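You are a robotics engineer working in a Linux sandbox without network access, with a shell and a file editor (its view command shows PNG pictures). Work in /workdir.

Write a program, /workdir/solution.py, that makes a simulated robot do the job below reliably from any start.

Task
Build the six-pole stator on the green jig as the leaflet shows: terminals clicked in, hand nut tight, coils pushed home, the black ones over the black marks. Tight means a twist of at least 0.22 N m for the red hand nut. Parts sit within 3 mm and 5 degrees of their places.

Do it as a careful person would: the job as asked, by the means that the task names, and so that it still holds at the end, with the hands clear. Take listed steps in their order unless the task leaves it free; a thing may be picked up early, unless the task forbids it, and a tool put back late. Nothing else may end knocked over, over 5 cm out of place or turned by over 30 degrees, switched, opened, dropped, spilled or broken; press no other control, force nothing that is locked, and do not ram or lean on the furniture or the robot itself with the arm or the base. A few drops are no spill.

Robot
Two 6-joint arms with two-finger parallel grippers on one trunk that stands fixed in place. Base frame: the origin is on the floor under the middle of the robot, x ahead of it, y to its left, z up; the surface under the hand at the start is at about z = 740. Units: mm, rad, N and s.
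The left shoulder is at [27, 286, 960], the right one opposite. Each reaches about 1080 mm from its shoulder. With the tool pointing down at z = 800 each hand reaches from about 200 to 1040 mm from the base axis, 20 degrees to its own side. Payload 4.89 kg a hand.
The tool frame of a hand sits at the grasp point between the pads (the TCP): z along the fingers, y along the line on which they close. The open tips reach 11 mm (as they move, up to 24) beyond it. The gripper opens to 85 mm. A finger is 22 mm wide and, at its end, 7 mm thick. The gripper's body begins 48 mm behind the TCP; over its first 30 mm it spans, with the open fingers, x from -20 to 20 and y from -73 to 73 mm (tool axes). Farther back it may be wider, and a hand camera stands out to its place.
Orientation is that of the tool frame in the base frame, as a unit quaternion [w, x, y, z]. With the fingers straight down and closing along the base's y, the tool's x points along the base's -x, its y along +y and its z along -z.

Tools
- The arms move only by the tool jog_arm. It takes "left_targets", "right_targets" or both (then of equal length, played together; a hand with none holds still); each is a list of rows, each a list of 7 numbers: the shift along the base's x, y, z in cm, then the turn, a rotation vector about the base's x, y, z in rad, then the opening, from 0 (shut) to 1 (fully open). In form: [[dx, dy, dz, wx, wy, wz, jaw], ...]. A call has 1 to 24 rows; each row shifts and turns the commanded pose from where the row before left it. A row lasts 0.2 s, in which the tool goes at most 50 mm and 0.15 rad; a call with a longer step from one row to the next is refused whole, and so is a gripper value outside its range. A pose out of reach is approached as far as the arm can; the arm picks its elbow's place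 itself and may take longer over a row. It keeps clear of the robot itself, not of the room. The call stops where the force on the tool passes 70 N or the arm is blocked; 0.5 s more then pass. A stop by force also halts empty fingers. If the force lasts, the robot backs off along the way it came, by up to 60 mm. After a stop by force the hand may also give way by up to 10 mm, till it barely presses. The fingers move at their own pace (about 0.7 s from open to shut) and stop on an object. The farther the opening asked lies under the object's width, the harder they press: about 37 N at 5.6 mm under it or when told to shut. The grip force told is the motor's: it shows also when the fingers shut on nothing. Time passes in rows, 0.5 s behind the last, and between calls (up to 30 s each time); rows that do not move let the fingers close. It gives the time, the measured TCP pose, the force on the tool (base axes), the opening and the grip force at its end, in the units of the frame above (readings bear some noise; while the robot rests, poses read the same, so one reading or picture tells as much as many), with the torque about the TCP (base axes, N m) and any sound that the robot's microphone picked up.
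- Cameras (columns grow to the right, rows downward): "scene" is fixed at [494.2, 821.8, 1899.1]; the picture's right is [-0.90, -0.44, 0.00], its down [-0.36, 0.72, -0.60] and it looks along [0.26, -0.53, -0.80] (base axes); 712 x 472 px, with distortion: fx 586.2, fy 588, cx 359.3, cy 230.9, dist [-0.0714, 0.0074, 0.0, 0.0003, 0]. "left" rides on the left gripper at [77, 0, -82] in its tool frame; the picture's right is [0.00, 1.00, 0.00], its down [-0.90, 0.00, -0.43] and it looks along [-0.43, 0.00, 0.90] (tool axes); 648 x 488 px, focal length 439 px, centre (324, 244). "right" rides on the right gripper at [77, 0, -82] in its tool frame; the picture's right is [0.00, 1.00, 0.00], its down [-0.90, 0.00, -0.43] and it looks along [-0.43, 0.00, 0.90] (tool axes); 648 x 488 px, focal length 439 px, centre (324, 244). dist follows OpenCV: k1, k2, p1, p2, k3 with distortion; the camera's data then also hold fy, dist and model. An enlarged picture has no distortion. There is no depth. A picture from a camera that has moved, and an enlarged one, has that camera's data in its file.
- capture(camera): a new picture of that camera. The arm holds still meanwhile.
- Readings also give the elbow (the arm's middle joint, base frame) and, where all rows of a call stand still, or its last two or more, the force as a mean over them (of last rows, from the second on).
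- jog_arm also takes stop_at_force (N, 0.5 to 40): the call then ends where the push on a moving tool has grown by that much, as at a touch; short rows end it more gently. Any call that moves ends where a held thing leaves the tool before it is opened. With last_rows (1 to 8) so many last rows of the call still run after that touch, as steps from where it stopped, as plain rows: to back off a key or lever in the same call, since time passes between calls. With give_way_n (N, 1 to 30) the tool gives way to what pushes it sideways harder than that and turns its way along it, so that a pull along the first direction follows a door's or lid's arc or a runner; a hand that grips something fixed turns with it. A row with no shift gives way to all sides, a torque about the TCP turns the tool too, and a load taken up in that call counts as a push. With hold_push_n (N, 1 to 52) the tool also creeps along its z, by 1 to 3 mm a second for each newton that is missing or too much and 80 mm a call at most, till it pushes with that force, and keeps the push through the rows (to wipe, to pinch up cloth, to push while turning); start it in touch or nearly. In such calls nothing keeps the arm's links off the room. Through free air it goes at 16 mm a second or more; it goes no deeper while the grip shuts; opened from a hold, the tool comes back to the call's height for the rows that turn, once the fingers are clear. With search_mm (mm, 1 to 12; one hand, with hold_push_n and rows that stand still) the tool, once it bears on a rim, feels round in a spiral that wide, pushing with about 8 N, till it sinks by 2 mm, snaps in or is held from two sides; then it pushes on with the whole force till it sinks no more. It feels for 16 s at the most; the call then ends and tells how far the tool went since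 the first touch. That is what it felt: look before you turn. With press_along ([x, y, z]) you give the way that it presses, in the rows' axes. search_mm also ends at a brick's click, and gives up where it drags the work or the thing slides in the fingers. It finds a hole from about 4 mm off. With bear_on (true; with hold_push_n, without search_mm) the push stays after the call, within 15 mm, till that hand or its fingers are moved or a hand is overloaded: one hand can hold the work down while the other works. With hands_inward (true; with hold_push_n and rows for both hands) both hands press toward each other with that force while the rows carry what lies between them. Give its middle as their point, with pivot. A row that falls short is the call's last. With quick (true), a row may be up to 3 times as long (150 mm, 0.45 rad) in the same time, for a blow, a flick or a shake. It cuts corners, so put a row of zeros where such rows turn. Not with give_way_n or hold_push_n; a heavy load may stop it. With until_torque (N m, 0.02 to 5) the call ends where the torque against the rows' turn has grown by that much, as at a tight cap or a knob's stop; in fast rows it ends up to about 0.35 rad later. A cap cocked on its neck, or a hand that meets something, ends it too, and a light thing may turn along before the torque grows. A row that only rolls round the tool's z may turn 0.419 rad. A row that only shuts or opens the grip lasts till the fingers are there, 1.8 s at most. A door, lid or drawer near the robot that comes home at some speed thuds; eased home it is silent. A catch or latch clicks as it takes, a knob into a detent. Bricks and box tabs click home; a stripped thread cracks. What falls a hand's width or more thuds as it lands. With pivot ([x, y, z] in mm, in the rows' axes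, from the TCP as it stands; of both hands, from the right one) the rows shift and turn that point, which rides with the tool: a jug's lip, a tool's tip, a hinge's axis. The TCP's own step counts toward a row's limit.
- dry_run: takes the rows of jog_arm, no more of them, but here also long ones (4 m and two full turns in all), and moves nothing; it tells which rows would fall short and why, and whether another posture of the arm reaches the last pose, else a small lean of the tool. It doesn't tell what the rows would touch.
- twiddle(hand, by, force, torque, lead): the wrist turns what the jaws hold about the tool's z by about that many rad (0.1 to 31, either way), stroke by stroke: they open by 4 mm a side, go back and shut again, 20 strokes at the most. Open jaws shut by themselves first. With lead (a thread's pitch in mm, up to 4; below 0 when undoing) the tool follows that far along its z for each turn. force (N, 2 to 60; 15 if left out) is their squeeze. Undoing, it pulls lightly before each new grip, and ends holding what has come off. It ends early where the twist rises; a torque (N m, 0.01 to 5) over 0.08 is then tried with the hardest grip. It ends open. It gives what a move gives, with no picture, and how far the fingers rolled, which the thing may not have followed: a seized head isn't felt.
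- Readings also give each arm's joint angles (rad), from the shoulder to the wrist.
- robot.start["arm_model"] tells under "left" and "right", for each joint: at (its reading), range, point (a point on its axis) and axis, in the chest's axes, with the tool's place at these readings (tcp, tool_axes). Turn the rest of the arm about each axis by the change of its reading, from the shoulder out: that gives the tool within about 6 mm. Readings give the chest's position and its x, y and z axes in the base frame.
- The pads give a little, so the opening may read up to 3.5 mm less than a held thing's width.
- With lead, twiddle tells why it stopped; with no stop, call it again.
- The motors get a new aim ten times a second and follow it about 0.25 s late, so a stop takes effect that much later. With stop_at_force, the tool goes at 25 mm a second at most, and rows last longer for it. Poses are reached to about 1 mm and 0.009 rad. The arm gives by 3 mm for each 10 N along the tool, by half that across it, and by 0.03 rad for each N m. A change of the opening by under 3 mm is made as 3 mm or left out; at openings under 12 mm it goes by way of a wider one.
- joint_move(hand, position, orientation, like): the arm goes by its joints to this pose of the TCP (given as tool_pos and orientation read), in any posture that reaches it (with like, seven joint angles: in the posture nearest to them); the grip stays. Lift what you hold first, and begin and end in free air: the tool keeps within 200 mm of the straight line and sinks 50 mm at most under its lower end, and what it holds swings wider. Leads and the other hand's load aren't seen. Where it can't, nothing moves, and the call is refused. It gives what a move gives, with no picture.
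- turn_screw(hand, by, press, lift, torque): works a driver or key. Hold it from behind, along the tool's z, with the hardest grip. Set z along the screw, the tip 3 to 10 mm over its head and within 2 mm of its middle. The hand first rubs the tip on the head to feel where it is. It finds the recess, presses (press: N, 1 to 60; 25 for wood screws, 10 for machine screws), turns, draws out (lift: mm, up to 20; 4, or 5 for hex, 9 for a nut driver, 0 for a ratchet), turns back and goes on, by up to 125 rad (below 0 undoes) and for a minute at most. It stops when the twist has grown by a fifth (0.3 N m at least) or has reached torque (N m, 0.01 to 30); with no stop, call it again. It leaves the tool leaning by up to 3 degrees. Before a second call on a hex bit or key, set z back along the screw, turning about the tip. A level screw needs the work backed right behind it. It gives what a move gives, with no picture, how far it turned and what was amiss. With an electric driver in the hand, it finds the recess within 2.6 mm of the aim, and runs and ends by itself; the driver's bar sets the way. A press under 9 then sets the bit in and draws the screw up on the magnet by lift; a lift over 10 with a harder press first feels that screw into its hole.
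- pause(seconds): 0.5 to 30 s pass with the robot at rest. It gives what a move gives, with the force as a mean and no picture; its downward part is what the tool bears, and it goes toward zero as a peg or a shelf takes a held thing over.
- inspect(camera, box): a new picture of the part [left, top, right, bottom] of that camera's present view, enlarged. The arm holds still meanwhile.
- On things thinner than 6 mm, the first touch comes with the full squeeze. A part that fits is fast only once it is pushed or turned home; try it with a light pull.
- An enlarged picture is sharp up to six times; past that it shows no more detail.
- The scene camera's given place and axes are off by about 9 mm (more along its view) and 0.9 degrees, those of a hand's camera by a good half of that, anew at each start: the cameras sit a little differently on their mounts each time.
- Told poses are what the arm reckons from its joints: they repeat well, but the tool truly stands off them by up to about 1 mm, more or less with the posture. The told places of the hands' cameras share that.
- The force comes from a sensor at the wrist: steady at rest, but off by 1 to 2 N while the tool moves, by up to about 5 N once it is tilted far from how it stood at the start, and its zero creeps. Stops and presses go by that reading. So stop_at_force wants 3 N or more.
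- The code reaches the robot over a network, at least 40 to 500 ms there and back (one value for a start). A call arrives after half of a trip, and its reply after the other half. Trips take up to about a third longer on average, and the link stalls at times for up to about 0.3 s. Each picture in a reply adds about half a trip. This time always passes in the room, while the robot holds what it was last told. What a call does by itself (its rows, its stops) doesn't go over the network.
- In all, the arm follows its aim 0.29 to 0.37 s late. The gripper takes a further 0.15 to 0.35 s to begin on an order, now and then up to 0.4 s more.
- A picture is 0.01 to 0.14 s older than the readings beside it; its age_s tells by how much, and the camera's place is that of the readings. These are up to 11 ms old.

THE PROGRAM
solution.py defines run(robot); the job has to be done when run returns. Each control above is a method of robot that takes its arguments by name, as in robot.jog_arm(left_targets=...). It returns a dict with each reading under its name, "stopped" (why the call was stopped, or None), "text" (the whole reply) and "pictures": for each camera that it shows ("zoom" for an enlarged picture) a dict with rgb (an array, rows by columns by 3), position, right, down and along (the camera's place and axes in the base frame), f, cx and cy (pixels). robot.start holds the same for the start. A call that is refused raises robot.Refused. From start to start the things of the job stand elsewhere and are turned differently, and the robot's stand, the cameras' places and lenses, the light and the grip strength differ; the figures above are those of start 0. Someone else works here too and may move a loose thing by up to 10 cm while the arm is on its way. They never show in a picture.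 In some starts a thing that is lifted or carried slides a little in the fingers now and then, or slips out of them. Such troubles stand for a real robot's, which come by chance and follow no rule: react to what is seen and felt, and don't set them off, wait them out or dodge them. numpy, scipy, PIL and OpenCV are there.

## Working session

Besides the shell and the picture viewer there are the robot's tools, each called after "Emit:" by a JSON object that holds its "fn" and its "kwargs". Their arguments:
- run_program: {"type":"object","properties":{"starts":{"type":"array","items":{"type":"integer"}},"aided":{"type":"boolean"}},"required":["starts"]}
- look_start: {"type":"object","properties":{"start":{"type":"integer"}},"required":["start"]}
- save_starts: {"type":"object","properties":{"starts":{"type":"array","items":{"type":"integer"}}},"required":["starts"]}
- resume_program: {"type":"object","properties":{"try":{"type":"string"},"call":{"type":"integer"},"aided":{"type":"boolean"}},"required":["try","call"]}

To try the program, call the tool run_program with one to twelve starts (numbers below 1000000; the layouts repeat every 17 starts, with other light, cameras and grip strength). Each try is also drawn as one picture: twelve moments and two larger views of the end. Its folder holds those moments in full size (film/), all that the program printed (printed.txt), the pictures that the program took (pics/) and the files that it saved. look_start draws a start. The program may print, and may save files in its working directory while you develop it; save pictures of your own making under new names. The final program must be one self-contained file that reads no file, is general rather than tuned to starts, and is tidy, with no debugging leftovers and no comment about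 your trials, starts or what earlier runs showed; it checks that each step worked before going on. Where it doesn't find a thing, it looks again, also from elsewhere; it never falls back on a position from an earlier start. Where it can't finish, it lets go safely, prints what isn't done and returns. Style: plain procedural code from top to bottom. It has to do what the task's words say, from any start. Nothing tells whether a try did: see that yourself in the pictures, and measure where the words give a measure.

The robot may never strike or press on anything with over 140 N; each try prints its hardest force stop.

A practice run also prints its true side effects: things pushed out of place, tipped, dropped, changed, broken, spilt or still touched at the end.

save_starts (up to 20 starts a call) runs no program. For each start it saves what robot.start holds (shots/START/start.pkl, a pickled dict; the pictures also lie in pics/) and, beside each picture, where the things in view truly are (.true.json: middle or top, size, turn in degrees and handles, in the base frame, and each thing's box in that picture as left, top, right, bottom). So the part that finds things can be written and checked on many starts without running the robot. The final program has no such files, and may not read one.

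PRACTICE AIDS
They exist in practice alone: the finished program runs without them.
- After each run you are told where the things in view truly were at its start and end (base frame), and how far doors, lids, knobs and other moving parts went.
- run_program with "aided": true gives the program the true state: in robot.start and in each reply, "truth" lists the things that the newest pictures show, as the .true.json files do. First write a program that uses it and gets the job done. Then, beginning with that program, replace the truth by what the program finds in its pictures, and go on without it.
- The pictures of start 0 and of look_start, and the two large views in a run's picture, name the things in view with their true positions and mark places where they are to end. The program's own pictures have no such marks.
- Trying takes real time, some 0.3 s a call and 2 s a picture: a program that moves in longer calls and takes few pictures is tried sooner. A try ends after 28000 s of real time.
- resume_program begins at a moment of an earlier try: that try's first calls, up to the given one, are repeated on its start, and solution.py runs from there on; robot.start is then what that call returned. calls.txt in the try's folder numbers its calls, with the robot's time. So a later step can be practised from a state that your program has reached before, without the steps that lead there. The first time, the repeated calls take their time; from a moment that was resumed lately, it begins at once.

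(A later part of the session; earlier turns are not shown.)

Emit:
{"fn": "run_program", "kwargs": {"starts": [94,110,120,121,122,123,124,125,126,127], "aided": true}}

```text
start 94: the program ran to its end; ended at 1925 s after 767 calls; force stops 0; side effects: none; picture: runs/056_start94/film.png
truly, at the start (base frame, mm): lamination pack middle [590.0, 335.0, 756.0], turned -78.0 degrees; lamination pack middle [620.0, 480.0, 756.0], turned -110.0 degrees; lamination pack middle [740.0, 395.0, 756.0], turned -82.0 degrees; copper rivet middle [510.0, 201.0, 752.0], turned -119.0 degrees; copper rivet middle [608.0, -80.0, 752.0], turned -144.0 degrees; copper rivet middle [813.0, 14.0, 752.0], turned -175.0 degrees; copper coil middle [507.0, -88.0, 754.0], turned 113.0 degrees; copper coil middle [738.0, -166.0, 754.0], turned -93.0 degrees; black coil middle [799.0, -47.0, 754.0], turned 8.0 degrees; copper coil middle [708.0, 292.0, 754.0], turned -70.0 degrees; copper coil middle [717.0, -326.0, 754.0], turned -105.0 degrees; black coil middle [616.0, 18.0, 754.0], turned 33.0 degrees; terminal plate middle [655.0, -210.0, 757.0], turned -75.0 degrees; clamp collar middle [454.0, -159.0, 750.0], turned 56.0 degrees; brass terminal middle [631.0, -39.0, 744.0], turned 83.0 degrees; brass terminal middle [475.0, 125.0, 744.0], turned -170.0 degrees
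truly, at the end (base frame, mm): lamination pack middle [620.0, 150.0, 787.0], turned -90.0 degrees; lamination pack middle [620.0, 150.0, 782.0], turned -90.0 degrees; lamination pack middle [620.0, 150.0, 791.0], turned -90.0 degrees; copper rivet middle [610.0, 168.0, 786.0], turned -135.0 degrees; copper rivet middle [609.0, 131.0, 786.0], turned -114.0 degrees; black coil middle [620.0, 112.0, 786.0], turned -90.0 degrees; copper coil middle [587.0, 131.0, 786.0], turned 30.0 degrees; copper coil middle [587.0, 168.0, 786.0], turned 150.0 degrees; terminal plate middle [620.0, 150.0, 797.0], turned -91.0 degrees; clamp collar middle [620.0, 150.0, 810.0], turned 172.0 degrees; brass terminal middle [598.0, 150.0, 804.0], turned 175.0 degrees; red hand nut middle [620.0, 150.0, 830.0], turned -167.0 degrees; magnet cage middle [620.0, -600.0, 753.0], turned -90.0 degrees; flywheel cup middle [595.0, -745.0, 757.0], turned -65.0 degrees
The left hand has lost or missed a collar.
The nut is tightened to 0.64 N m.
The right hand has lost or missed a copper coil.
The left hand has lost or missed a copper coil.
The stator is built.

start 110: the program ran to its end; ended at 1941 s after 705 calls; force stops 0; side effects: none; picture: runs/056_start110/film.png
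truly, at the start (base frame, mm): lamination pack middle [740.0, 285.0, 756.0], turned -78.0 degrees; lamination pack middle [770.0, 430.0, 756.0], turned -110.0 degrees; lamination pack middle [890.0, 345.0, 756.0], turned -82.0 degrees; copper rivet middle [756.0, -120.0, 752.0], turned 108.0 degrees; copper rivet middle [860.0, 184.0, 752.0], turned -53.0 degrees; copper rivet middle [965.0, 457.0, 752.0], turned -69.0 degrees; copper coil middle [950.0, -261.0, 754.0], turned -46.0 degrees; copper coil middle [901.0, 91.0, 754.0], turned 143.0 degrees; black coil middle [941.0, 9.0, 754.0], turned 10.0 degrees; copper coil middle [846.0, -139.0, 754.0], turned -159.0 degrees; copper coil middle [606.0, -117.0, 754.0], turned -54.0 degrees; black coil middle [643.0, -257.0, 754.0], turned 5.0 degrees; terminal plate middle [806.0, -262.0, 757.0], turned -74.0 degrees; clamp collar middle [894.0, -200.0, 750.0], turned 59.0 degrees; brass terminal middle [862.0, 242.0, 744.0], turned -67.0 degrees; brass terminal middle [963.0, -115.0, 744.0], turned 121.0 degrees
truly, at the end (base frame, mm): lamination pack middle [770.0, 100.0, 787.0], turned -91.0 degrees; lamination pack middle [770.0, 100.0, 782.0], turned -90.0 degrees; lamination pack middle [770.0, 100.0, 791.0], turned -90.0 degrees; copper rivet middle [759.0, 118.0, 786.0], turned -66.0 degrees; copper rivet middle [759.0, 81.0, 786.0], turned -38.0 degrees; copper coil middle [803.0, 118.0, 786.0], turned 29.0 degrees; copper coil middle [737.0, 119.0, 786.0], turned 150.0 degrees; black coil middle [770.0, 61.0, 786.0], turned 90.0 degrees; copper coil middle [803.0, 81.0, 786.0], turned 150.0 degrees; copper coil middle [737.0, 81.0, 786.0], turned 30.0 degrees; black coil middle [770.0, 138.0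, 786.0], turned -90.0 degrees; terminal plate middle [770.0, 100.0, 797.0], turned -90.0 degrees; clamp collar middle [769.0, 100.0, 810.0], turned 71.0 degrees; brass terminal middle [748.0, 99.0, 804.0], turned -149.0 degrees; brass terminal middle [780.0, 118.0, 804.0], turned -166.0 degrees; red hand nut middle [770.0, 100.0, 830.0], turned -113.0 degrees
The nut is tightened to 0.75 N m.
The stator is built.

start 120: the program ran to its end; ended at 2000 s after 693 calls; force stops 0; side effects: none; picture: runs/056_start120/film.png
truly, at the start (base frame, mm): lamination pack middle [640.0, 185.0, 756.0], turned -78.0 degrees; lamination pack middle [670.0, 330.0, 756.0], turned -110.0 degrees; lamination pack middle [790.0, 245.0, 756.0], turned -82.0 degrees; copper rivet middle [766.0, 147.0, 752.0], turned 19.0 degrees; copper rivet middle [714.0, -83.0, 752.0], turned 23.0 degrees; copper rivet middle [622.0, -83.0, 752.0], turned 18.0 degrees; copper coil middle [842.0, -338.0, 754.0], turned 136.0 degrees; copper coil middle [804.0, -62.0, 754.0], turned -41.0 degrees; black coil middle [515.0, -229.0, 754.0], turned 169.0 degrees; copper coil middle [561.0, -64.0, 754.0], turned 122.0 degrees; copper coil middle [705.0, -218.0, 754.0], turned 1.0 degrees; black coil middle [844.0, -10.0, 754.0], turned 129.0 degrees; terminal plate middle [705.0, -360.0, 757.0], turned -75.0 degrees; clamp collar middle [458.0, -46.0, 750.0], turned -123.0 degrees; brass terminal middle [617.0, -232.0, 744.0], turned -27.0 degrees; brass terminal middle [543.0, 14.0, 744.0], turned 83.0 degrees
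truly, at the end (base frame, mm): lamination pack middle [670.0, 0.0, 791.0], turned -90.0 degrees; lamination pack middle [670.0, 0.0, 782.0], turned -90.0 degrees; lamination pack middle [670.0, 0.0, 787.0], turned -90.0 degrees; copper rivet middle [691.0, -1.0, 786.0], turned -28.0 degrees; copper rivet middle [660.0, 18.0, 786.0], turned 4.0 degrees; copper rivet middle [659.0, -18.0, 786.0], turned 68.0 degrees; copper coil middle [637.0, 18.0, 786.0], turned 150.0 degrees; copper coil middle [703.0, -19.0, 786.0], turned -30.0 degrees; black coil middle [670.0, 38.0, 786.0], turned 90.0 degrees; copper coil middle [703.0, 19.0, 786.0], turned -150.0 degrees; copper coil middle [637.0, -19.0, 786.0], turned 30.0 degrees; black coil middle [670.0, -38.0, 786.0], turned 90.0 degrees; terminal plate middle [670.0, 0.0, 797.0], turned -91.0 degrees; clamp collar middle [670.0, 0.0, 810.0], turned -126.0 degrees; brass terminal middle [681.0, 18.0, 804.0], turned -156.0 degrees; brass terminal middle [649.0, 0.0, 804.0], turned 138.0 degrees
The left hand has lost or missed a collar.
The nut is tightened to 0.67 N m.
The left hand has lost or missed a black coil.
The stator is built.

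start 121: the program ran to its end; ended at 1681 s after 645 calls; force stops 0; side effects: none; picture: runs/056_start121/film.png
truly, at the start (base frame, mm): lamination pack middle [690.0, 235.0, 756.0], turned -78.0 degrees; lamination pack middle [720.0, 380.0, 756.0], turned -110.0 degrees; lamination pack middle [840.0, 295.0, 756.0], turned -82.0 degrees; copper rivet middle [839.0, -228.0, 752.0], turned -44.0 degrees; copper rivet middle [511.0, -6.0, 752.0], turned -69.0 degrees; copper rivet middle [827.0, 2.0, 752.0], turned 179.0 degrees; copper coil middle [750.0, -207.0, 754.0], turned 130.0 degrees; copper coil middle [602.0, 132.0, 754.0], turned -28.0 degrees; black coil middle [882.0, -229.0, 754.0], turned -33.0 degrees; copper coil middle [816.0, 203.0, 754.0], turned 114.0 degrees; copper coil middle [605.0, 29.0, 754.0], turned -94.0 degrees; black coil middle [674.0, -228.0, 754.0], turned -161.0 degrees; terminal plate middle [755.0, -310.0, 757.0], turned -75.0 degrees; clamp collar middle [692.0, -120.0, 750.0], turned -18.0 degrees; brass terminal middle [838.0, 38.0, 744.0], turned -17.0 degrees; brass terminal middle [741.0, 143.0, 744.0], turned -60.0 degrees
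truly, at the end (base frame, mm): lamination pack middle [720.0, 50.0, 787.0], turned -90.0 degrees; lamination pack middle [720.0, 50.0, 782.0], turned -90.0 degrees; lamination pack middle [720.0, 50.0, 791.0], turned -90.0 degrees; copper rivet middle [709.0, 68.0, 786.0], turned -75.0 degrees; copper rivet middle [709.0, 31.0, 786.0], turned -13.0 degrees; copper coil middle [753.0, 68.0, 786.0], turned -150.0 degrees; copper coil middle [687.0, 30.0, 786.0], turned 30.0 degrees; black coil middle [720.0, 88.0, 786.0], turned 90.0 degrees; copper coil middle [687.0, 68.0, 786.0], turned 150.0 degrees; copper coil middle [754.0, 31.0, 786.0], turned -30.0 degrees; black coil middle [721.0, 11.0, 786.0], turned 90.0 degrees; terminal plate middle [720.0, 50.0, 797.0], turned -90.0 degrees; clamp collar middle [719.0, 49.0, 810.0], turned -4.0 degrees; brass terminal middle [731.0, 68.0, 804.0], turned -152.0 degrees; brass terminal middle [730.0, 31.0, 804.0], turned 130.0 degrees; brass terminal middle [698.0, 50.0, 804.0], turned 163.0 degrees
The nut is tightened to 0.85 N m.
The stator is built.

start 122: the program ran to its end; ended at 1635 s after 635 calls; force stops 0; side effects: none; picture: runs/056_start122/film.png
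truly, at the start (base frame, mm): lamination pack middle [640.0, 185.0, 756.0], turned -78.0 degrees; lamination pack middle [670.0, 330.0, 756.0], turned -110.0 degrees; lamination pack middle [790.0, 245.0, 756.0], turned -82.0 degrees; copper rivet middle [778.0, -20.0, 752.0], turned 142.0 degrees; copper rivet middle [858.0, 110.0, 757.0], turned -61.0 degrees; copper rivet middle [845.0, -7.0, 752.0], turned 42.0 degrees; copper coil middle [651.0, -273.0, 754.0], turned 6.0 degrees; copper coil middle [454.0, -238.0, 754.0], turned 157.0 degrees; black coil middle [593.0, -251.0, 754.0], turned 35.0 degrees; copper coil middle [741.0, -290.0, 754.0], turned -69.0 degrees; copper coil middle [843.0, -179.0, 754.0], turned -4.0 degrees; black coil middle [792.0, -430.0, 754.0], turned 64.0 degrees; terminal plate middle [705.0, -360.0, 757.0], turned -75.0 degrees; clamp collar middle [897.0, -319.0, 750.0], turned 134.0 degrees; brass terminal middle [470.0, -178.0, 744.0], turned 72.0 degrees; brass terminal middle [537.0, -322.0, 744.0], turned -59.0 degrees
truly, at the end (base frame, mm): lamination pack middle [670.0, 0.0, 791.0], turned -90.0 degrees; lamination pack middle [670.0, 0.0, 782.0], turned -90.0 degrees; lamination pack middle [670.0, 0.0, 787.0], turned -90.0 degrees; copper rivet middle [660.0, 18.0, 786.0], turned 133.0 degrees; copper rivet middle [659.0, -19.0, 786.0], turned -19.0 degrees; copper rivet middle [691.0, -1.0, 786.0], turned 39.0 degrees; copper coil middle [637.0, 19.0, 786.0], turned -30.0 degrees; copper coil middle [703.0, 18.0, 786.0], turned -150.0 degrees; black coil middle [670.0, -39.0, 786.0], turned -90.0 degrees; copper coil middle [637.0, -19.0, 786.0], turned 30.0 degrees; copper coil middle [703.0, -19.0, 786.0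], turned -30.0 degrees; black coil middle [670.0, 38.0, 786.0], turned 90.0 degrees; terminal plate middle [670.0, 0.0, 797.0], turned -90.0 degrees; clamp collar middle [670.0, 0.0, 810.0], turned 161.0 degrees; brass terminal middle [648.0, 0.0, 804.0], turned 154.0 degrees; brass terminal middle [680.0, -19.0, 804.0], turned 152.0 degrees
The nut is tightened to 0.70 N m.
The stator is built.

start 123: the program ran to its end; ended at 1885 s after 736 calls; force stops 0; side effects: none; picture: runs/056_start123/film.png
truly, at the start (base frame, mm): lamination pack middle [690.0, 235.0, 756.0], turned -78.0 degrees; lamination pack middle [720.0, 380.0, 756.0], turned -110.0 degrees; lamination pack middle [840.0, 295.0, 756.0], turned -82.0 degrees; copper rivet middle [896.0, 101.0, 757.0], turned -117.0 degrees; copper rivet middle [635.0, 107.0, 752.0], turned -28.0 degrees; copper rivet middle [749.0, -143.0, 752.0], turned 78.0 degrees; copper coil middle [595.0, -31.0, 754.0], turned -125.0 degrees; copper coil middle [513.0, -116.0, 754.0], turned 58.0 degrees; black coil middle [915.0, -313.0, 754.0], turned 13.0 degrees; copper coil middle [567.0, 111.0, 754.0], turned 80.0 degrees; copper coil middle [874.0, -45.0, 754.0], turned -57.0 degrees; black coil middle [742.0, -233.0, 754.0], turned 49.0 degrees; terminal plate middle [755.0, -310.0, 757.0], turned -75.0 degrees; clamp collar middle [635.0, -125.0, 750.0], turned 127.0 degrees; brass terminal middle [935.0, -155.0, 744.0], turned 40.0 degrees; brass terminal middle [674.0, -72.0, 744.0], turned 160.0 degrees
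truly, at the end (base frame, mm): lamination pack middle [720.0, 50.0, 791.0], turned -90.0 degrees; lamination pack middle [720.0, 50.0, 782.0], turned -90.0 degrees; lamination pack middle [720.0, 50.0, 787.0], turned -90.0 degrees; copper rivet middle [709.0, 32.0, 786.0], turned -35.0 degrees; copper rivet middle [709.0, 69.0, 786.0], turned -53.0 degrees; copper coil middle [687.0, 31.0, 786.0], turned -150.0 degrees; copper coil middle [753.0, 31.0, 786.0], turned 150.0 degrees; black coil middle [719.0, 88.0, 786.0], turned 90.0 degrees; copper coil middle [753.0, 68.0, 786.0], turned -150.0 degrees; copper coil middle [687.0, 69.0, 786.0], turned -30.0 degrees; black coil middle [720.0, 12.0, 786.0], turned 90.0 degrees; terminal plate middle [720.0, 50.0, 797.0], turned -90.0 degrees; clamp collar middle [720.0, 50.0, 810.0], turned 146.0 degrees; brass terminal middle [698.0, 50.0, 804.0], turned -90.0 degrees; brass terminal middle [730.0, 31.0, 804.0], turned 150.0 degrees; red hand nut middle [720.0, 50.0, 830.0], turned 127.0 degrees
The left hand has lost or missed a pack.
The left hand has lost or missed a rivet.
The right hand has lost or missed a terminal.
The nut is tightened to 0.78 N m.
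The stator is built.

start 124: the program ran to its end; ended at 2083 s after 677 calls; force stops 0; side effects: none; picture: runs/056_start124/film.png
truly, at the start (base frame, mm): lamination pack middle [690.0, 335.0, 756.0], turned -78.0 degrees; lamination pack middle [720.0, 480.0, 756.0], turned -110.0 degrees; lamination pack middle [840.0, 395.0, 756.0], turned -82.0 degrees; copper rivet middle [747.0, -5.0, 752.0], turned -129.0 degrees; copper rivet middle [612.0, 204.0, 752.0], turned 101.0 degrees; copper rivet middle [829.0, 126.0, 752.0], turned 1.0 degrees; copper coil middle [590.0, 39.0, 754.0], turned 23.0 degrees; copper coil middle [889.0, -151.0, 754.0], turned 53.0 degrees; black coil middle [665.0, -82.0, 754.0], turned -24.0 degrees; copper coil middle [856.0, -269.0, 754.0], turned -5.0 degrees; copper coil middle [599.0, 253.0, 754.0], turned -123.0 degrees; black coil middle [939.0, -148.0, 754.0], turned -59.0 degrees; terminal plate middle [753.0, -211.0, 757.0], turned -79.0 degrees; clamp collar middle [853.0, 67.0, 750.0], turned -12.0 degrees; brass terminal middle [705.0, -10.0, 744.0], turned 146.0 degrees; brass terminal middle [742.0, 43.0, 744.0], turned -124.0 degrees
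truly, at the end (base frame, mm): lamination pack middle [720.0, 150.0, 791.0], turned -90.0 degrees; lamination pack middle [720.0, 150.0, 782.0], turned -90.0 degrees; lamination pack middle [720.0, 150.0, 787.0], turned -90.0 degrees; copper rivet middle [709.0, 169.0, 786.0], turned 73.0 degrees; copper rivet middle [710.0, 132.0, 786.0], turned 40.0 degrees; copper coil middle [687.0, 169.0, 786.0], turned -30.0 degrees; copper coil middle [753.0, 132.0, 786.0], turned -30.0 degrees; black coil middle [720.0, 112.0, 786.0], turned -90.0 degrees; copper coil middle [753.0, 169.0, 786.0], turned 30.0 degrees; copper coil middle [687.0, 131.0, 786.0], turned -150.0 degrees; black coil middle [720.0, 188.0, 786.0], turned -90.0 degrees; terminal plate middle [720.0, 150.0, 797.0], turned -89.0 degrees; clamp collar middle [720.0, 150.0, 810.0], turned -31.0 degrees; brass terminal middle [698.0, 150.0, 804.0], turned 169.0 degrees; brass terminal middle [730.0, 169.0, 804.0], turned -118.0 degrees; red hand nut middle [720.0, 150.0, 830.0], turned 126.0 degrees
The nut is tightened to 0.78 N m.
The stator is built.

start 125: the program ran to its end; ended at 2009 s after 712 calls; force stops 0; side effects: none; picture: runs/056_start125/film.png
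truly, at the start (base frame, mm): lamination pack middle [740.0, 185.0, 756.0], turned -78.0 degrees; lamination pack middle [770.0, 330.0, 756.0], turned -110.0 degrees; lamination pack middle [890.0, 245.0, 756.0], turned -82.0 degrees; copper rivet middle [702.0, -211.0, 752.0], turned 39.0 degrees; copper rivet middle [844.0, 106.0, 752.0], turned 48.0 degrees; copper rivet middle [932.0, 163.0, 752.0], turned -130.0 degrees; copper coil middle [877.0, -349.0, 754.0], turned -117.0 degrees; copper coil middle [977.0, -246.0, 754.0], turned 74.0 degrees; black coil middle [695.0, -335.0, 754.0], turned -147.0 degrees; copper coil middle [568.0, 61.0, 754.0], turned 139.0 degrees; copper coil middle [915.0, -9.0, 754.0], turned -173.0 degrees; black coil middle [904.0, -71.0, 754.0], turned 100.0 degrees; terminal plate middle [805.0, -360.0, 757.0], turned -75.0 degrees; clamp collar middle [788.0, -129.0, 750.0], turned -78.0 degrees; brass terminal middle [984.0, -332.0, 744.0], turned -172.0 degrees; brass terminal middle [877.0, 4.0, 744.0], turned 64.0 degrees
truly, at the end (base frame, mm): lamination pack middle [770.0, 0.0, 791.0], turned -90.0 degrees; lamination pack middle [770.0, 0.0, 782.0], turned -90.0 degrees; lamination pack middle [770.0, 0.0, 787.0], turned -90.0 degrees; copper rivet middle [791.0, 0.0, 786.0], turned 56.0 degrees; copper rivet middle [759.0, 19.0, 786.0], turned 24.0 degrees; copper rivet middle [760.0, -18.0, 786.0], turned -68.0 degrees; copper coil middle [803.0, 19.0, 786.0], turned -150.0 degrees; copper coil middle [737.0, 19.0, 786.0], turned -30.0 degrees; black coil middle [770.0, -38.0, 786.0], turned -90.0 degrees; copper coil middle [804.0, -18.0, 786.0], turned 150.0 degrees; copper coil middle [737.0, -19.0,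 786.0], turned -150.0 degrees; black coil middle [770.0, 38.0, 786.0], turned -90.0 degrees; terminal plate middle [770.0, 0.0, 797.0], turned -89.0 degrees; clamp collar middle [769.0, 0.0, 810.0], turned -72.0 degrees; brass terminal middle [780.0, 19.0, 804.0], turned 166.0 degrees; brass terminal middle [781.0, -18.0, 804.0], turned 167.0 degrees
The nut is tightened to 0.69 N m.
The stator is built.

start 126: the program ran to its end; ended at 1879 s after 692 calls; force stops 0; side effects: none; picture: runs/056_start126/film.png
truly, at the start (base frame, mm): lamination pack middle [790.0, 385.0, 756.0], turned -78.0 degrees; lamination pack middle [820.0, 530.0, 756.0], turned -110.0 degrees; lamination pack middle [940.0, 445.0, 756.0], turned -82.0 degrees; copper rivet middle [871.0, 336.0, 752.0], turned -57.0 degrees; copper rivet middle [710.0, 184.0, 752.0], turned -105.0 degrees; copper rivet middle [940.0, 45.0, 757.0], turned 33.0 degrees; copper coil middle [967.0, -263.0, 754.0], turned 29.0 degrees; copper coil middle [694.0, 297.0, 754.0], turned 25.0 degrees; black coil middle [972.0, 193.0, 754.0], turned -164.0 degrees; copper coil middle [861.0, 23.0, 754.0], turned -167.0 degrees; copper coil middle [699.0, 60.0, 754.0], turned 89.0 degrees; black coil middle [898.0, -78.0, 754.0], turned -122.0 degrees; terminal plate middle [855.0, -160.0, 757.0], turned -75.0 degrees; clamp collar middle [660.0, -84.0, 750.0], turned 117.0 degrees; brass terminal middle [818.0, 42.0, 744.0], turned -131.0 degrees; brass terminal middle [910.0, 333.0, 744.0], turned -26.0 degrees
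truly, at the end (base frame, mm): lamination pack middle [820.0, 200.0, 787.0], turned -90.0 degrees; lamination pack middle [820.0, 200.0, 782.0], turned -90.0 degrees; lamination pack middle [820.0, 200.0, 791.0], turned -90.0 degrees; copper rivet middle [809.0, 218.0, 786.0], turned -72.0 degrees; copper rivet middle [841.0, 200.0, 786.0], turned -108.0 degrees; copper rivet middle [810.0, 181.0, 786.0], turned 111.0 degrees; copper coil middle [787.0, 181.0, 786.0], turned 30.0 degrees; copper coil middle [787.0, 219.0, 786.0], turned -30.0 degrees; black coil middle [820.0, 162.0, 786.0], turned -90.0 degrees; copper coil middle [853.0, 181.0, 786.0], turned 150.0 degrees; copper coil middle [853.0, 218.0, 786.0], turned -150.0 degrees; black coil middle [819.0, 238.0, 786.0], turned 90.0 degrees; terminal plate middle [820.0, 200.0, 797.0], turned -90.0 degrees; clamp collar middle [820.0, 200.0, 810.0], turned 135.0 degrees; brass terminal middle [830.0, 218.0, 804.0], turned -153.0 degrees; brass terminal middle [798.0, 200.0, 804.0], turned -155.0 degrees
The nut is tightened to 0.75 N m.
The stator is built.

start 127: the program ran to its end; ended at 1332 s after 404 calls; force stops 0; side effects: none; picture: runs/056_start127/film.png
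truly, at the start (base frame, mm): lamination pack middle [740.0, 285.0, 756.0], turned -78.0 degrees; lamination pack middle [770.0, 430.0, 756.0], turned -110.0 degrees; lamination pack middle [890.0, 345.0, 756.0], turned -82.0 degrees; copper rivet middle [756.0, -120.0, 752.0], turned 108.0 degrees; copper rivet middle [860.0, 184.0, 752.0], turned -53.0 degrees; copper rivet middle [965.0, 457.0, 752.0], turned -69.0 degrees; copper coil middle [950.0, -261.0, 754.0], turned -46.0 degrees; copper coil middle [901.0, 91.0, 754.0], turned 143.0 degrees; black coil middle [941.0, 9.0, 754.0], turned 10.0 degrees; copper coil middle [846.0, -139.0, 754.0], turned -159.0 degrees; copper coil middle [606.0, -117.0, 754.0], turned -54.0 degrees; black coil middle [643.0, -257.0, 754.0], turned 5.0 degrees; terminal plate middle [806.0, -262.0, 757.0], turned -74.0 degrees; clamp collar middle [894.0, -200.0, 750.0], turned 59.0 degrees; brass terminal middle [862.0, 242.0, 744.0], turned -67.0 degrees; brass terminal middle [963.0, -115.0, 744.0], turned 121.0 degrees
truly, at the end (base frame, mm): lamination pack middle [770.0, 100.0, 787.0], turned -90.0 degrees; lamination pack middle [769.0, 100.0, 782.0], turned -90.0 degrees; lamination pack middle [770.0, 100.0, 791.0], turned -90.0 degrees; copper rivet middle [760.0, 82.0, 786.0], turned 165.0 degrees; copper rivet middle [759.0, 118.0, 786.0], turned -81.0 degrees; copper rivet middle [791.0, 100.0, 786.0], turned -82.0 degrees; copper coil middle [950.0, -261.0, 754.0], turned -46.0 degrees; copper coil middle [901.0, 91.0, 754.0], turned 143.0 degrees; black coil middle [941.0, 9.0, 754.0], turned 10.0 degrees; copper coil middle [846.0, -139.0, 754.0], turned -159.0 degrees; copper coil middle [606.0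, -117.0, 754.0], turned -54.0 degrees; black coil middle [643.0, -257.0, 754.0], turned 5.0 degrees; terminal plate middle [769.0, 100.0, 797.0], turned -89.0 degrees; clamp collar middle [894.0, -200.0, 750.0], turned 59.0 degrees; brass terminal middle [781.0, 81.0, 804.0], turned 151.0 degrees; brass terminal middle [986.0, -45.0, 745.0], turned 9.0 degrees
Not done: 1 x terminal not fitted; 1 x collar not fitted; 1 x nut not fitted; 2 x black coil not fitted; 4 x copper coil not fitted
```

```bash
cd /workdir; grep -h NUT runs/056_start*/trace.txt | tr '\n' '|' | sed 's/ \+/ /g'; echo; python3 dev/sum.py runs/056_start127/ | grep -v "stops so far" | grep -v "build pl/" | grep -v "seated_gap (1\." | cut -c1-170; wc -l runs/056_start127/trace.txt; grep -n "do_step" runs/056_start127/trace.txt | tail -6
```

```text
 NUT before (12.0, 0.4, 0.97) roll 3| NUT after (37.1, 59.2, 0.96) roll 39 reached 0.75| NUT before (6.1, 60.0, 0.96) roll 0| NUT after (40.9, 56.8, 0.96) roll 28 reached 0.67| NUT before (8.6, 59.8, 0.97) roll 2| NUT after (31.5, 58.8, 0.96) roll 41 reached 0.85| NUT before (8.8, 0.3, 0.96) roll -3| NUT after (42.4, 56.0, 0.96) roll 28 reached 0.7| NUT before (9.7, 0.0, 0.96) roll 1| NUT after (37.5, 58.8, 0.96) roll 34 reached 0.78| NUT before (7.6, 60.0, 0.97) roll 11| NUT after (35.8, 58.3, 0.94) roll 44 reached 0.78| NUT before (13.4, 0.4, 0.98) roll -5| NUT after (40.9, 57.0, 0.97) roll 31 reached 0.69| NUT before (8.5, 60.0, 0.97) roll 15| NUT after (38.5, 59.0, 0.96) roll 46 reached 0.75| NUT before (6.5, 0.1, 0.97) roll 10| NUT after (43.2, 55.2, 0.95) roll 39 reached 0.64|
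== runs/056_start127/ Not done: 1 x terminal not fitted; 1 x collar not fitted; 1 x nut not fitted; 2 x black coil not fitted; 4 x copper coil not fitted
 L412 [8:terminal] < pick_up False cpu0
 L413 [8:terminal] > search terminal [ 964.43 -116.24  745.49] t=659.4 call=280
 L439 [8:terminal] < best_nudge None cpu26
 L440 [8:terminal] ! plan <terminal [987.5 -46.  745.5] up[1. 0. 0.] s1.00 rise-0.11> rel [ 216. -145.  -36.] None pl/0287.pkl
 L564 [9:terminal] < best_nudge None cpu34
 L565 [9:terminal] ! plan <terminal [987.2 -45.9 745.5] up[ 1. -0. -0.] s1.00 rise0.18> rel [ 216. -145.  -36.] None pl/0337.pkl
 L590 [9:terminal] < best_nudge None cpu33
 L591 [9:terminal] ! plan <terminal [987.3 -45.9 745.5] up[ 1.  0. -0.] s1.00 rise-0.17> rel [ 216. -145.  -36.] None pl/0342.pkl
 L616 [9:terminal] < best_nudge None cpu27
 L617 [9:terminal] ! plan <terminal [987.7 -45.8 745.5] up[1. 0. 0.] s1.00 rise-0.26> rel [ 217. -145.  -36.] None pl/0347.pkl
 L642 [9:terminal] < best_nudge None cpu31
 L643 [9:terminal] ! plan <terminal [987.  -46.  745.5] up[1. 0. 0.] s1.00 rise0.33> rel [ 216. -145.  -36.] None pl/0352.pkl
 L668 [9:terminal] < best_nudge None cpu27
 L669 [9:terminal] ! plan <terminal [987.6 -46.  745.5] up[1. 0. 0.] s1.00 rise-0.33> rel [ 217. -145.  -36.] None pl/0357.pkl
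 L694 [9:terminal] < best_nudge None cpu31
 L695 [9:terminal] ! plan <terminal [987.2 -46.1 745.5] up[1. 0. 0.] s1.00 rise-0.04> rel [ 216. -145.  -36.] None pl/0362.pkl
 L720 [9:terminal] < best_nudge None cpu27
 L721 [9:terminal] ! plan <terminal [987.5 -46.  745.5] up[1. 0. 0.] s1.00 rise-0.03> rel [ 216. -145.  -36.] None pl/0367.pkl
 L746 [9:terminal] < best_nudge None cpu33
 L747 [9:terminal] ! plan <terminal [987.4 -46.1 745.5] up[1. 0. 0.] s1.00 rise-0.14> rel [ 216. -145.  -36.] None pl/0372.pkl
 L772 [9:terminal] < best_nudge None cpu26
 L773 [9:terminal] ! plan <terminal [988.  -45.8 745.5] up[ 1.  0. -0.] s1.00 rise-0.76> rel [ 217. -145.  -36.] None pl/0377.pkl
 L798 [9:terminal] < best_nudge None cpu30
 L799 [9:terminal] ! plan <terminal [987.2 -45.8 745.5] up[1. 0. 0.] s1.00 rise0.24> rel [ 216. -145.  -36.] None pl/0382.pkl
 L824 [9:terminal] < best_nudge None cpu30
 L825 [9:terminal] ! plan <terminal [987.4 -45.8 745.5] up[ 1.  0. -0.] s1.00 rise0.02> rel [ 216. -145.  -36.] None pl/0387.pkl
 L850 [9:terminal] < best_nudge None cpu26
 L851 [9:terminal] ! plan <terminal [987.6 -46.  745.5] up[ 1.  0. -0.] s1.00 rise-0.01> rel [ 217. -145.  -36.] None pl/0392.pkl
 L876 [9:terminal] < best_nudge None cpu26
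 L877 [9:terminal] ! plan <terminal [987.6 -46.  745.5] up[ 1. -0.  0.] s1.00 rise-0.29> rel [ 217. -145.  -36.] None pl/0397.pkl
 L902 [9:terminal] < best_nudge None cpu31
 L903 [9:terminal] ! plan <terminal [987.1 -45.9 745.5] up[ 1. -0.  0.] s1.00 rise0.06> rel [ 216. -145.  -36.] None pl/0402.pkl
 L904 [9:terminal] < do_step False cpu460
904 runs/056_start127/trace.txt
323:> do_step <step terminal [18. 11. 15.]> t=516.0 call=222
393:< do_step True cpu6
394:> do_step <step terminal [-18.  11.  15.]> t=616.8 call=264
538:< do_step True cpu40
539:> do_step <step terminal [ -0. -21.  15.]> t=788.3 call=325
904:< do_step False cpu460
```

```bash
cd /workdir && sed -n 1,330p src/f_find.py
```

```text
# ----------------------------------------------------------------------------
# Finding the fixtures and the loose parts. A part is a dict of kind and pose.
# ----------------------------------------------------------------------------

# How far to either side of the jig this job's things are looked for, and the spots about it that are looked at first.
WORKPLACE = 670.0
OVERVIEW = [(x * side, y) for y, side in ((300, 1), (70, -1), (-150, 1), (-370, -1)) for x in (-125, 125)]


def middle_of(part):
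    return place(part["T"], MIDDLES[part["kind"]])


def beside_jig(x, y):
    """The point of the table that lies this far from the jig's middle."""
    return np.r_[cell["jig"][:2, 3] + (x, y), cell["table"]]


def jig_slabs():
    return moved_slabs(JIG["slabs"], cell["jig"])


def add_fixture(shape, T):
    cell["fixtures"] += moved_slabs(shape["slabs"], T)


def top_of(piece):
    return place(inverse(piece["back"]), piece["high"])[2]


def ground_under(point):
    """The point of the table, or of a low fixture on it, that lies under this one."""
    tops = [top_of(piece) for piece in cell["fixtures"]
            if outline_distance(piece, *place(piece["back"], point)[:2]) < 0]
    return np.r_[point[:2], max([cell["table"]] + [top for top in tops if top < cell["table"] + PEDESTAL_HEIGHT + 1])]


def covered(view, slabs, point, margin=1.0):
    """Whether the line of sight through the point, down to the table, meets one of the slabs."""
    end = point_at(view, project(view, point)[0], cell["table"])
    return hidden(slabs, end[None], eye_of(view), margin)[0]


def find_wall(views):
    """Adds the wall where, going ahead from the jig, the table's colour gives way to its dull green."""
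    points = np.mgrid[150:600:5, -600:600:20, 0:1].reshape(3, -1).T + beside_jig(0, 0)
    votes = np.zeros(len(points))
    for view in views:
        pixels = project(view, points)[0]
        shown = in_frame(view, pixels) & ~hidden(cell["fixtures"] + view["fingers"], points, eye_of(view), 10)
        red, green, blue = table_relative(view)[tuple(pixels[shown].astype(int).T[::-1])].T
        votes[shown] += np.where((green > 1.08 * red) & (green < 0.75), 1, -1)
    behind = np.cumsum(votes[::-1])[::-1]
    if behind.max() > 50:
        add_fixture(WALL, pose(np.r_[points[behind.argmax(), 0], cell["jig"][1, 3], cell["table"]]))


def find_fixtures(views):
    """Adds the jig, the leaflet, the racks and the wall to the things to keep clear of."""
    add_fixture(JIG, cell["jig"])
    level, flat = pose((0, 0, cell["table"])), (8, 8, 0.5, 0.001, 0.001, 0.05)
    leaflets = []
    for view in views:
        red, green, blue = table_relative(view).transpose(2, 0, 1)
        for point, area in blobs(view, (green > 1.35 * red) & (green > 1.1 * blue), cell["table"] + 44):
            if 600 < area < 5000 and not covered(view, cell["fixtures"], point):
                facing = shifted(level, point * [1, 1, 0]) @ spin(math.atan2(point[1], point[0]))
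                guesses = [facing @ spin(a * DEG) @ pose((-22, y, 0)) for a in range(-36, 37, 4) for y in (121, -40)]
                leaflets += seek(view, LEAFLET, guesses, 30, 2.5)[:1]
    leaflets.sort(key=lambda result: -result[0])
    T, share = best_of(fit(views, LEAFLET, T, flat, (8, 5, 3, 2), most=200) for _, T in leaflets[:4])
    if share > 0.35:
        add_fixture(LEAFLET, T)
    racks = [(score, T, view) for view in views
             for score, T in sweep(view, RACK, [level @ spin(a * DEG) for a in range(0, 180, 10)], 3.0, 2)[:6]]
    for _, T, view in sorted(racks, key=lambda result: -result[0])[:14]:
        if not covered(view, cell["fixtures"], T[:3, 3]):
            T, share = fit(views, RACK, T, flat, (4, 3, 2, 1.2), cell["fixtures"], most=200)
            if share > 0.45:
                add_fixture(RACK, T)
    find_wall(views)


def rest_poses(kind, at, step):
    return [resting(kind, up, a * DEG, at) for up, period in RESTS[kind] for a in np.arange(0, max(period, 1), step)]


def colour_patches(view):
    """For each coloured kind, its pixels and the least and most area that it shows."""
    red, green, blue = table_relative(view).transpose(2, 0, 1)
    hue = (green - blue) / np.maximum(red - blue, 1e-3)
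    warm = (red > 1.35 * blue) & (red > 0.2) & (red > green)
    grey = cv2.resize(green, None, fx=0.25, fy=0.25, interpolation=cv2.INTER_AREA)
    around = cv2.resize(cv2.medianBlur(np.clip(100 * grey, 0, 255).astype(np.uint8), 25), green.shape[::-1]) / 100
    copper = warm & (hue > 0.26) & (hue < 0.52)
    return [("plate", warm & (hue > 0.1) & (hue < 0.36) & (red < 2.5 * blue), 600, 2200),
            ("nut", warm & (hue < 0.14), 300, 1600),
            ("copper coil", copper & (red > 2.7 * blue), 70, 900),
            ("black coil", (green < 0.5 * around) & (red < 1.2 * blue) & (green < 1.15 * blue), 130, 1100),
            ("terminal", warm & (hue > 0.52) & (hue < 0.85) & (red > 1.5 * blue), 50, 230),
            ("rivet", copper, 45, 200)]


def coil_kind(view, T):
    """Tells a coil's kind by the colour of its winding; None if that doesn't show."""
    spots = np.array([(x, 12.7 * y + 6 * z * s, 13.9 * z + 6 * y * s) for x in (-5, 0, 5) for s in (-1, 0, 1)
                      for y, z in ((1, 0), (-1, 0), (0, 1), (0, -1))])
    pixels = project(view, place(T, spots))[0]
    shown = in_frame(view, pixels) & ~hidden(slabs_of([dict(kind="black coil", T=T)]) + view["fingers"],
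                                             place(T, spots), eye_of(view))
    red, green, blue = table_relative(view)[tuple(np.round(pixels[shown]).astype(int).T[::-1])].T
    if np.sum(red > 1.8 * blue) > max(2, 0.3 * len(red)):
        return "copper coil"
    return "black coil" if np.sum((green < 0.6) & (red < 1.3 * blue)) > max(3, 0.6 * len(red)) else None


def parts_in(view, kinds, rigour=1.0):
    """The loose parts of these kinds that a whole view shows, roughly placed. With less rigour, poor fits count too."""
    found = []
    cover = [piece for piece in cell["fixtures"] if top_of(piece) > cell["table"] + 25] + slabs_of(cell["built"])
    cover += moved_slabs(MARKS, cell["jig"])

    def is_free(point, margin=1.0):
        return (abs(point[1] - cell["jig"][1, 3]) < WORKPLACE and in_frame(view, project(view, point)[0], 12)
                and not covered(view, cover, point, margin) and not covered(view, view["fingers"], point, 2.0))

    def weigh(kind, guesses, least):
        spread, reach = (3, 3, 0.5, 0.01, 0.01, 0.1), (SIZES[kind] / 10 + 0.5, 1.5, 1.0)
        T, share = best_of(fit([view], SHAPES[kind], T, spread, reach, cover, most=200) for T in guesses)
        kind = coil_kind(view, T) if share > rigour * least and "coil" in kind else kind
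        if share > rigour * least and kind:
            found.append(dict(kind=kind, T=T, share=share))
            cover.extend(slabs_of(found[-1:]))

    def sweep_for(kind, up, height, grain, least):
        yaws = range(0, 60, 6) if kind == "pack" else range(0, 1 if up is Z else 180, 10)
        guesses = [resting(kind, up, a * DEG, (cell["table"] + height) * Z) for a in yaws]
        for score, T in sweep(view, SHAPES[kind], guesses, grain, 4)[:12]:
            if score > 0.1 and is_free(place(T, MIDDLES[kind]), 15):
                weigh(kind, [T], least)

    for part in cell["parts"]:
        if is_free(middle_of(part)):
            weigh(part["kind"], [part["T"]], 0.75)
    for height in (PEDESTAL_HEIGHT, 0) if "pack" in kinds else ():
        sweep_for("pack", Z, height, 3.0, 0.6)
    for kind, mask, least, most in colour_patches(view):
        for point, area in blobs(view, mask, cell["table"] + 14):
            if kind in kinds and least < area < most and is_free(point, 15 if kind == "plate" else 1):
                levels = [np.r_[point[:2], cell["table"] + height] for height in (PEDESTAL_HEIGHT, 0)]
                span, grain = 0.5 * SIZES[kind] + 8, max(0.9, SIZES[kind] / 16)
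                guesses = [T for at in (levels if kind == "plate" else [ground_under(point)])
                           for _, T in seek(view, SHAPES[kind], rest_poses(kind, at, 15), span, grain)[:3]]
                weigh(kind, guesses, 0.68 if kind == "black coil" else 0.55)
    for up in (Z, X) if "collar" in kinds else ():
        sweep_for("collar", up, 0, 1.5, 0.5 if up is Z else 0.65)
    return found


def overlap(a, b):
    if math.dist(middle_of(a)[:2], middle_of(b)[:2]) < max(9, 0.55 * SIZES[a["kind"]], 0.55 * SIZES[b["kind"]]):
        return True
    return clearance(slabs_of([a]), place(b["T"], POINTS[b["kind"]][::5]), 1.0) < -2.0


def merit(part):
    """A large shape that fits is surer than a small one."""
    return part["share"] + 0.2 * math.log(SIZES[part["kind"]])


def notice(view, kinds):
    """Enters what the view shows in the list of loose parts, and comes to doubt what it should show but doesn't."""
    seen = parts_in(view, kinds)
    for part in list(seen):
        rivals = [old for old in cell["parts"] if overlap(old, part)]
        if all(merit(part) > merit(old) - 0.15 * (old["kind"] == part["kind"]) for old in rivals):
            forget(*rivals)
            cell["parts"].append(part)
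        seen += [old for old in rivals if old["kind"] == part["kind"]]
    for old in list(cell["parts"]):
        if not any(old is part for part in seen) and in_plain_sight(view, middle_of(old), SIZES[old["kind"]]):
            old["share"] -= 0.2
            if old["share"] < 0.35:
                forget(old)


def in_plain_sight(view, point, size):
    pixel, depth = project(view, point)
    return (depth < 450 and in_frame(view, pixel, 20 + size * view["f"] / depth)
            and not covered(view, view["fingers"], point, 10))


def forget(*parts):
    cell["parts"] = [part for part in cell["parts"] if not any(part is gone for gone in parts)]


def survey():
    """Looks over the table about the jig and lists the fixtures and the loose parts."""
    views = [view_from_above(beside_jig(*spot)) for spot in OVERVIEW]
    views = [view for view in views if view]
    find_fixtures(views)
    while views:
        notice(views.pop(0), SHAPES)
    for part in cell["parts"]:
        if part["kind"] in ("pack", "plate"):
            add_fixture(PEDESTAL, pose(np.r_[part["T"][:2, 3], cell["table"]]))


# ----------------------------------------------------------------------------
# Close looks.
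# ----------------------------------------------------------------------------

def keyed(views, kind, T):
    """Of the turns that look alike, the one that has the keyway and the holes where the views show them."""
    def share(shape, P):
        return fit(views, shape, P, [0.05] * 3 + [0.001] * 3, (0.3,), work_slabs())[1]

    top = pose((0, 0, POINTS[kind][:, 2].max()))
    turns = spins(RESTS[kind][0][1]) if kind in ("pack", "plate") else []
    return max([T @ S for S in turns], key=lambda P: share(KEYWAY, P @ top) + 3 * share(SHAPES[kind], P), default=T)


def work_slabs():
    return jig_slabs() + slabs_of(cell["built"])


def cover_slabs():
    """What may hide a loose part: the work and the loose parts that are fairly sure."""
    return work_slabs() + slabs_of([part for part in cell["parts"] if part["share"] > 0.7])


def plausible(kind, T):
    """Whether the part, at this pose, stays out of the table and the work; a terminal's pin may be stuck in them."""
    points, work = POINTS[kind][::3], work_slabs()
    points = place(T, points[points[:, 2] >= 5] if kind == "terminal" else points)
    depth = -clearance(work, points, 1.0)
    return (points[:, 2].min() > cell["table"] - 4 and depth < 2.5
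            and (depth < 0 or share_inside(work, place(T, BODIES[kind])) < 0.35))


def in_sight(part, eye):
    """The share of the part that the work doesn't hide from this eye."""
    points = POINTS[part["kind"]][::len(POINTS[part["kind"]]) // 100]
    return 1 - hidden(work_slabs(), place(part["T"], points) + Z, eye).mean()


def viewpoints(part, first=None):
    """Hands and poses from which the part shows well, best first; given a first one, those that add another side."""
    point, options = middle_of(part), []
    usual = "left" if part["kind"] != "terminal" and reachable("left", pose(point, DOWN), 0.96) else nearer_hand(point)
    for hand in first[:1] if first else HANDS:
        for lean in (0.0, 0.45):
            for swing in (0.0, 0.6, -0.6, 1.3, -1.3, 2.0, -2.0, 2.7, -2.7):
                T = viewing_pose(hand, point, 235, 0.0, lean, swing * (1 if hand == "left" else -1))
                if T is None:
                    continue
                eye = camera_pose(hand, T)[:3, 3]
                worth = in_sight(part, eye) - 0.05 * abs(swing) - 0.1 * lean - 0.2 * (hand != usual)
                if first:
                    worth += 2 * min(0.53, np.linalg.norm(unit(eye - point) - unit(camera_pose(*first)[:3, 3] - point)))
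                options.append((worth, hand, T))
    return [option[1:] for option in sorted(options, key=lambda option: -option[0])]


def go_to_view(part, first=None):
    """Takes a hand to a good viewpoint. Returns that, or None if it gets to none."""
    return next((option for option in viewpoints(part, first)[:3] if travel(*option, FULL_OPENING)), None)


def any_poses(kind, middle):
    """Poses about a middle for all ways in which the part can lie, propped up or not."""
    most = {"pack": 56, "plate": 60, "nut": 180, "rivet": 180, "terminal": 180}.get(kind, 90)
    step = {"pack": 8, "plate": 10}.get(kind, 15)
    period = 1 if kind in ("rivet", "terminal", "collar") else RESTS[kind][0][1]
    turns = [turn(tilt * DEG * heading(toward)) @ turn(yaw * DEG * Z) for tilt in range(0, most + 1, step)
             for toward in np.linspace(0, 2 * math.pi, 1 + round(300 / step * math.sin(tilt * DEG)), endpoint=False)
             for yaw in range(0, period, 6 if kind == "pack" else 15)]
    return [pose(middle - R @ MIDDLES[kind], R) for R in turns]


def triangulated(views, kind, T, cover):
    """Fits the pose to the first view, slides it along the line of sight to where the second shows it, and fits both.

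    The two cameras' told places disagree a little, so the second is shifted to agree with the first.
    """
    shape, reach = SHAPES[kind], (1.2, 0.7, 0.4, 0.3)
    sight = turn_between(Z, unit(place(T, MIDDLES[kind]) - eye_of(views[0])))
    T, share = fit(views[:1], shape, T, (2, 2, SIZES[kind] / 15, 0.07, 0.07, 0.1), (1.8, *reach), cover, sight, 300)
    if len(views) < 2 or share < 0.4:
        return T, share
    first, second = [unit(place(T, MIDDLES[kind]) - eye_of(view)) for view in views]
    across = unit(np.cross(first, second))
    axes = np.array([first, across, np.cross(first, across)]).T
    guesses = [P for P in (shifted(T, first * along) for along in range(-22, 23)) if plausible(kind, P)]
    guesses = [shifted(P, across * aside) for P in guesses for aside in (-1, 0, 1)]
    for _, P in seek(views[1], shape, guesses, 0.4, 0.6, cover, axes[:, 2])[:1] if guesses else ():
        P = fit(views[1:], shape, P, (3, 1, 0.01, 0.003, 0.003, 0.003), reach, cover, axes, 300)[0]
        aside = across * ((P - T)[:3, 3] @ across)
        agreed = dict(views[1], T=shifted(views[1]["T"], -aside))
        return fit([views[0], agreed], shape, shifted(P, -aside), (2, 2, 2, 0.1, 0.1, 0.1), reach, cover)
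    return T, 0.0


def pose_in(views, kind, guesses, cover, tries):
    """The pose near one of the guesses that best fits the views, and how well. The first guess is always tried."""
    results = seek(views[0], SHAPES[kind], guesses, 9, SIZES[kind] / 25, cover)
    fits = [triangulated(views, kind, T, cover) for T in guesses[:1] + [T for _, T in results[:tries]]]
    return best_of((T, share) for T, share in fits if plausible(kind, T))


def settled(kind, T):
    """The pose made to rest on the ground if it nearly does, and how much higher the part was seen."""
    middle = place(T, MIDDLES[kind])
    if kind in ("rivet", "terminal", "collar"):
        T = T @ spin(math.atan2(T[2, 1], T[2, 0]))
    for up, _ in RESTS[kind]:
        if T[2, :3] @ up > math.cos(4 * DEG):
            R = turn_between(T[:3, :3] @ up, Z) @ T[:3, :3]
            T = pose(middle - R @ MIDDLES[kind], R)
    rise = place(T, POINTS[kind])[:, 2].min() - ground_under(middle)[2]
    return (shifted(T, -rise * Z), rise) if -4.0 < rise < 2.0 else (T, 0.0)


def examine(part):
    """Looks at a part from two sides. Returns it with its true pose, or None if it isn't there."""
    kind, point, guesses = part["kind"], middle_of(part), [part["T"]]
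    first = go_to_view(part)
    if first is None:
```

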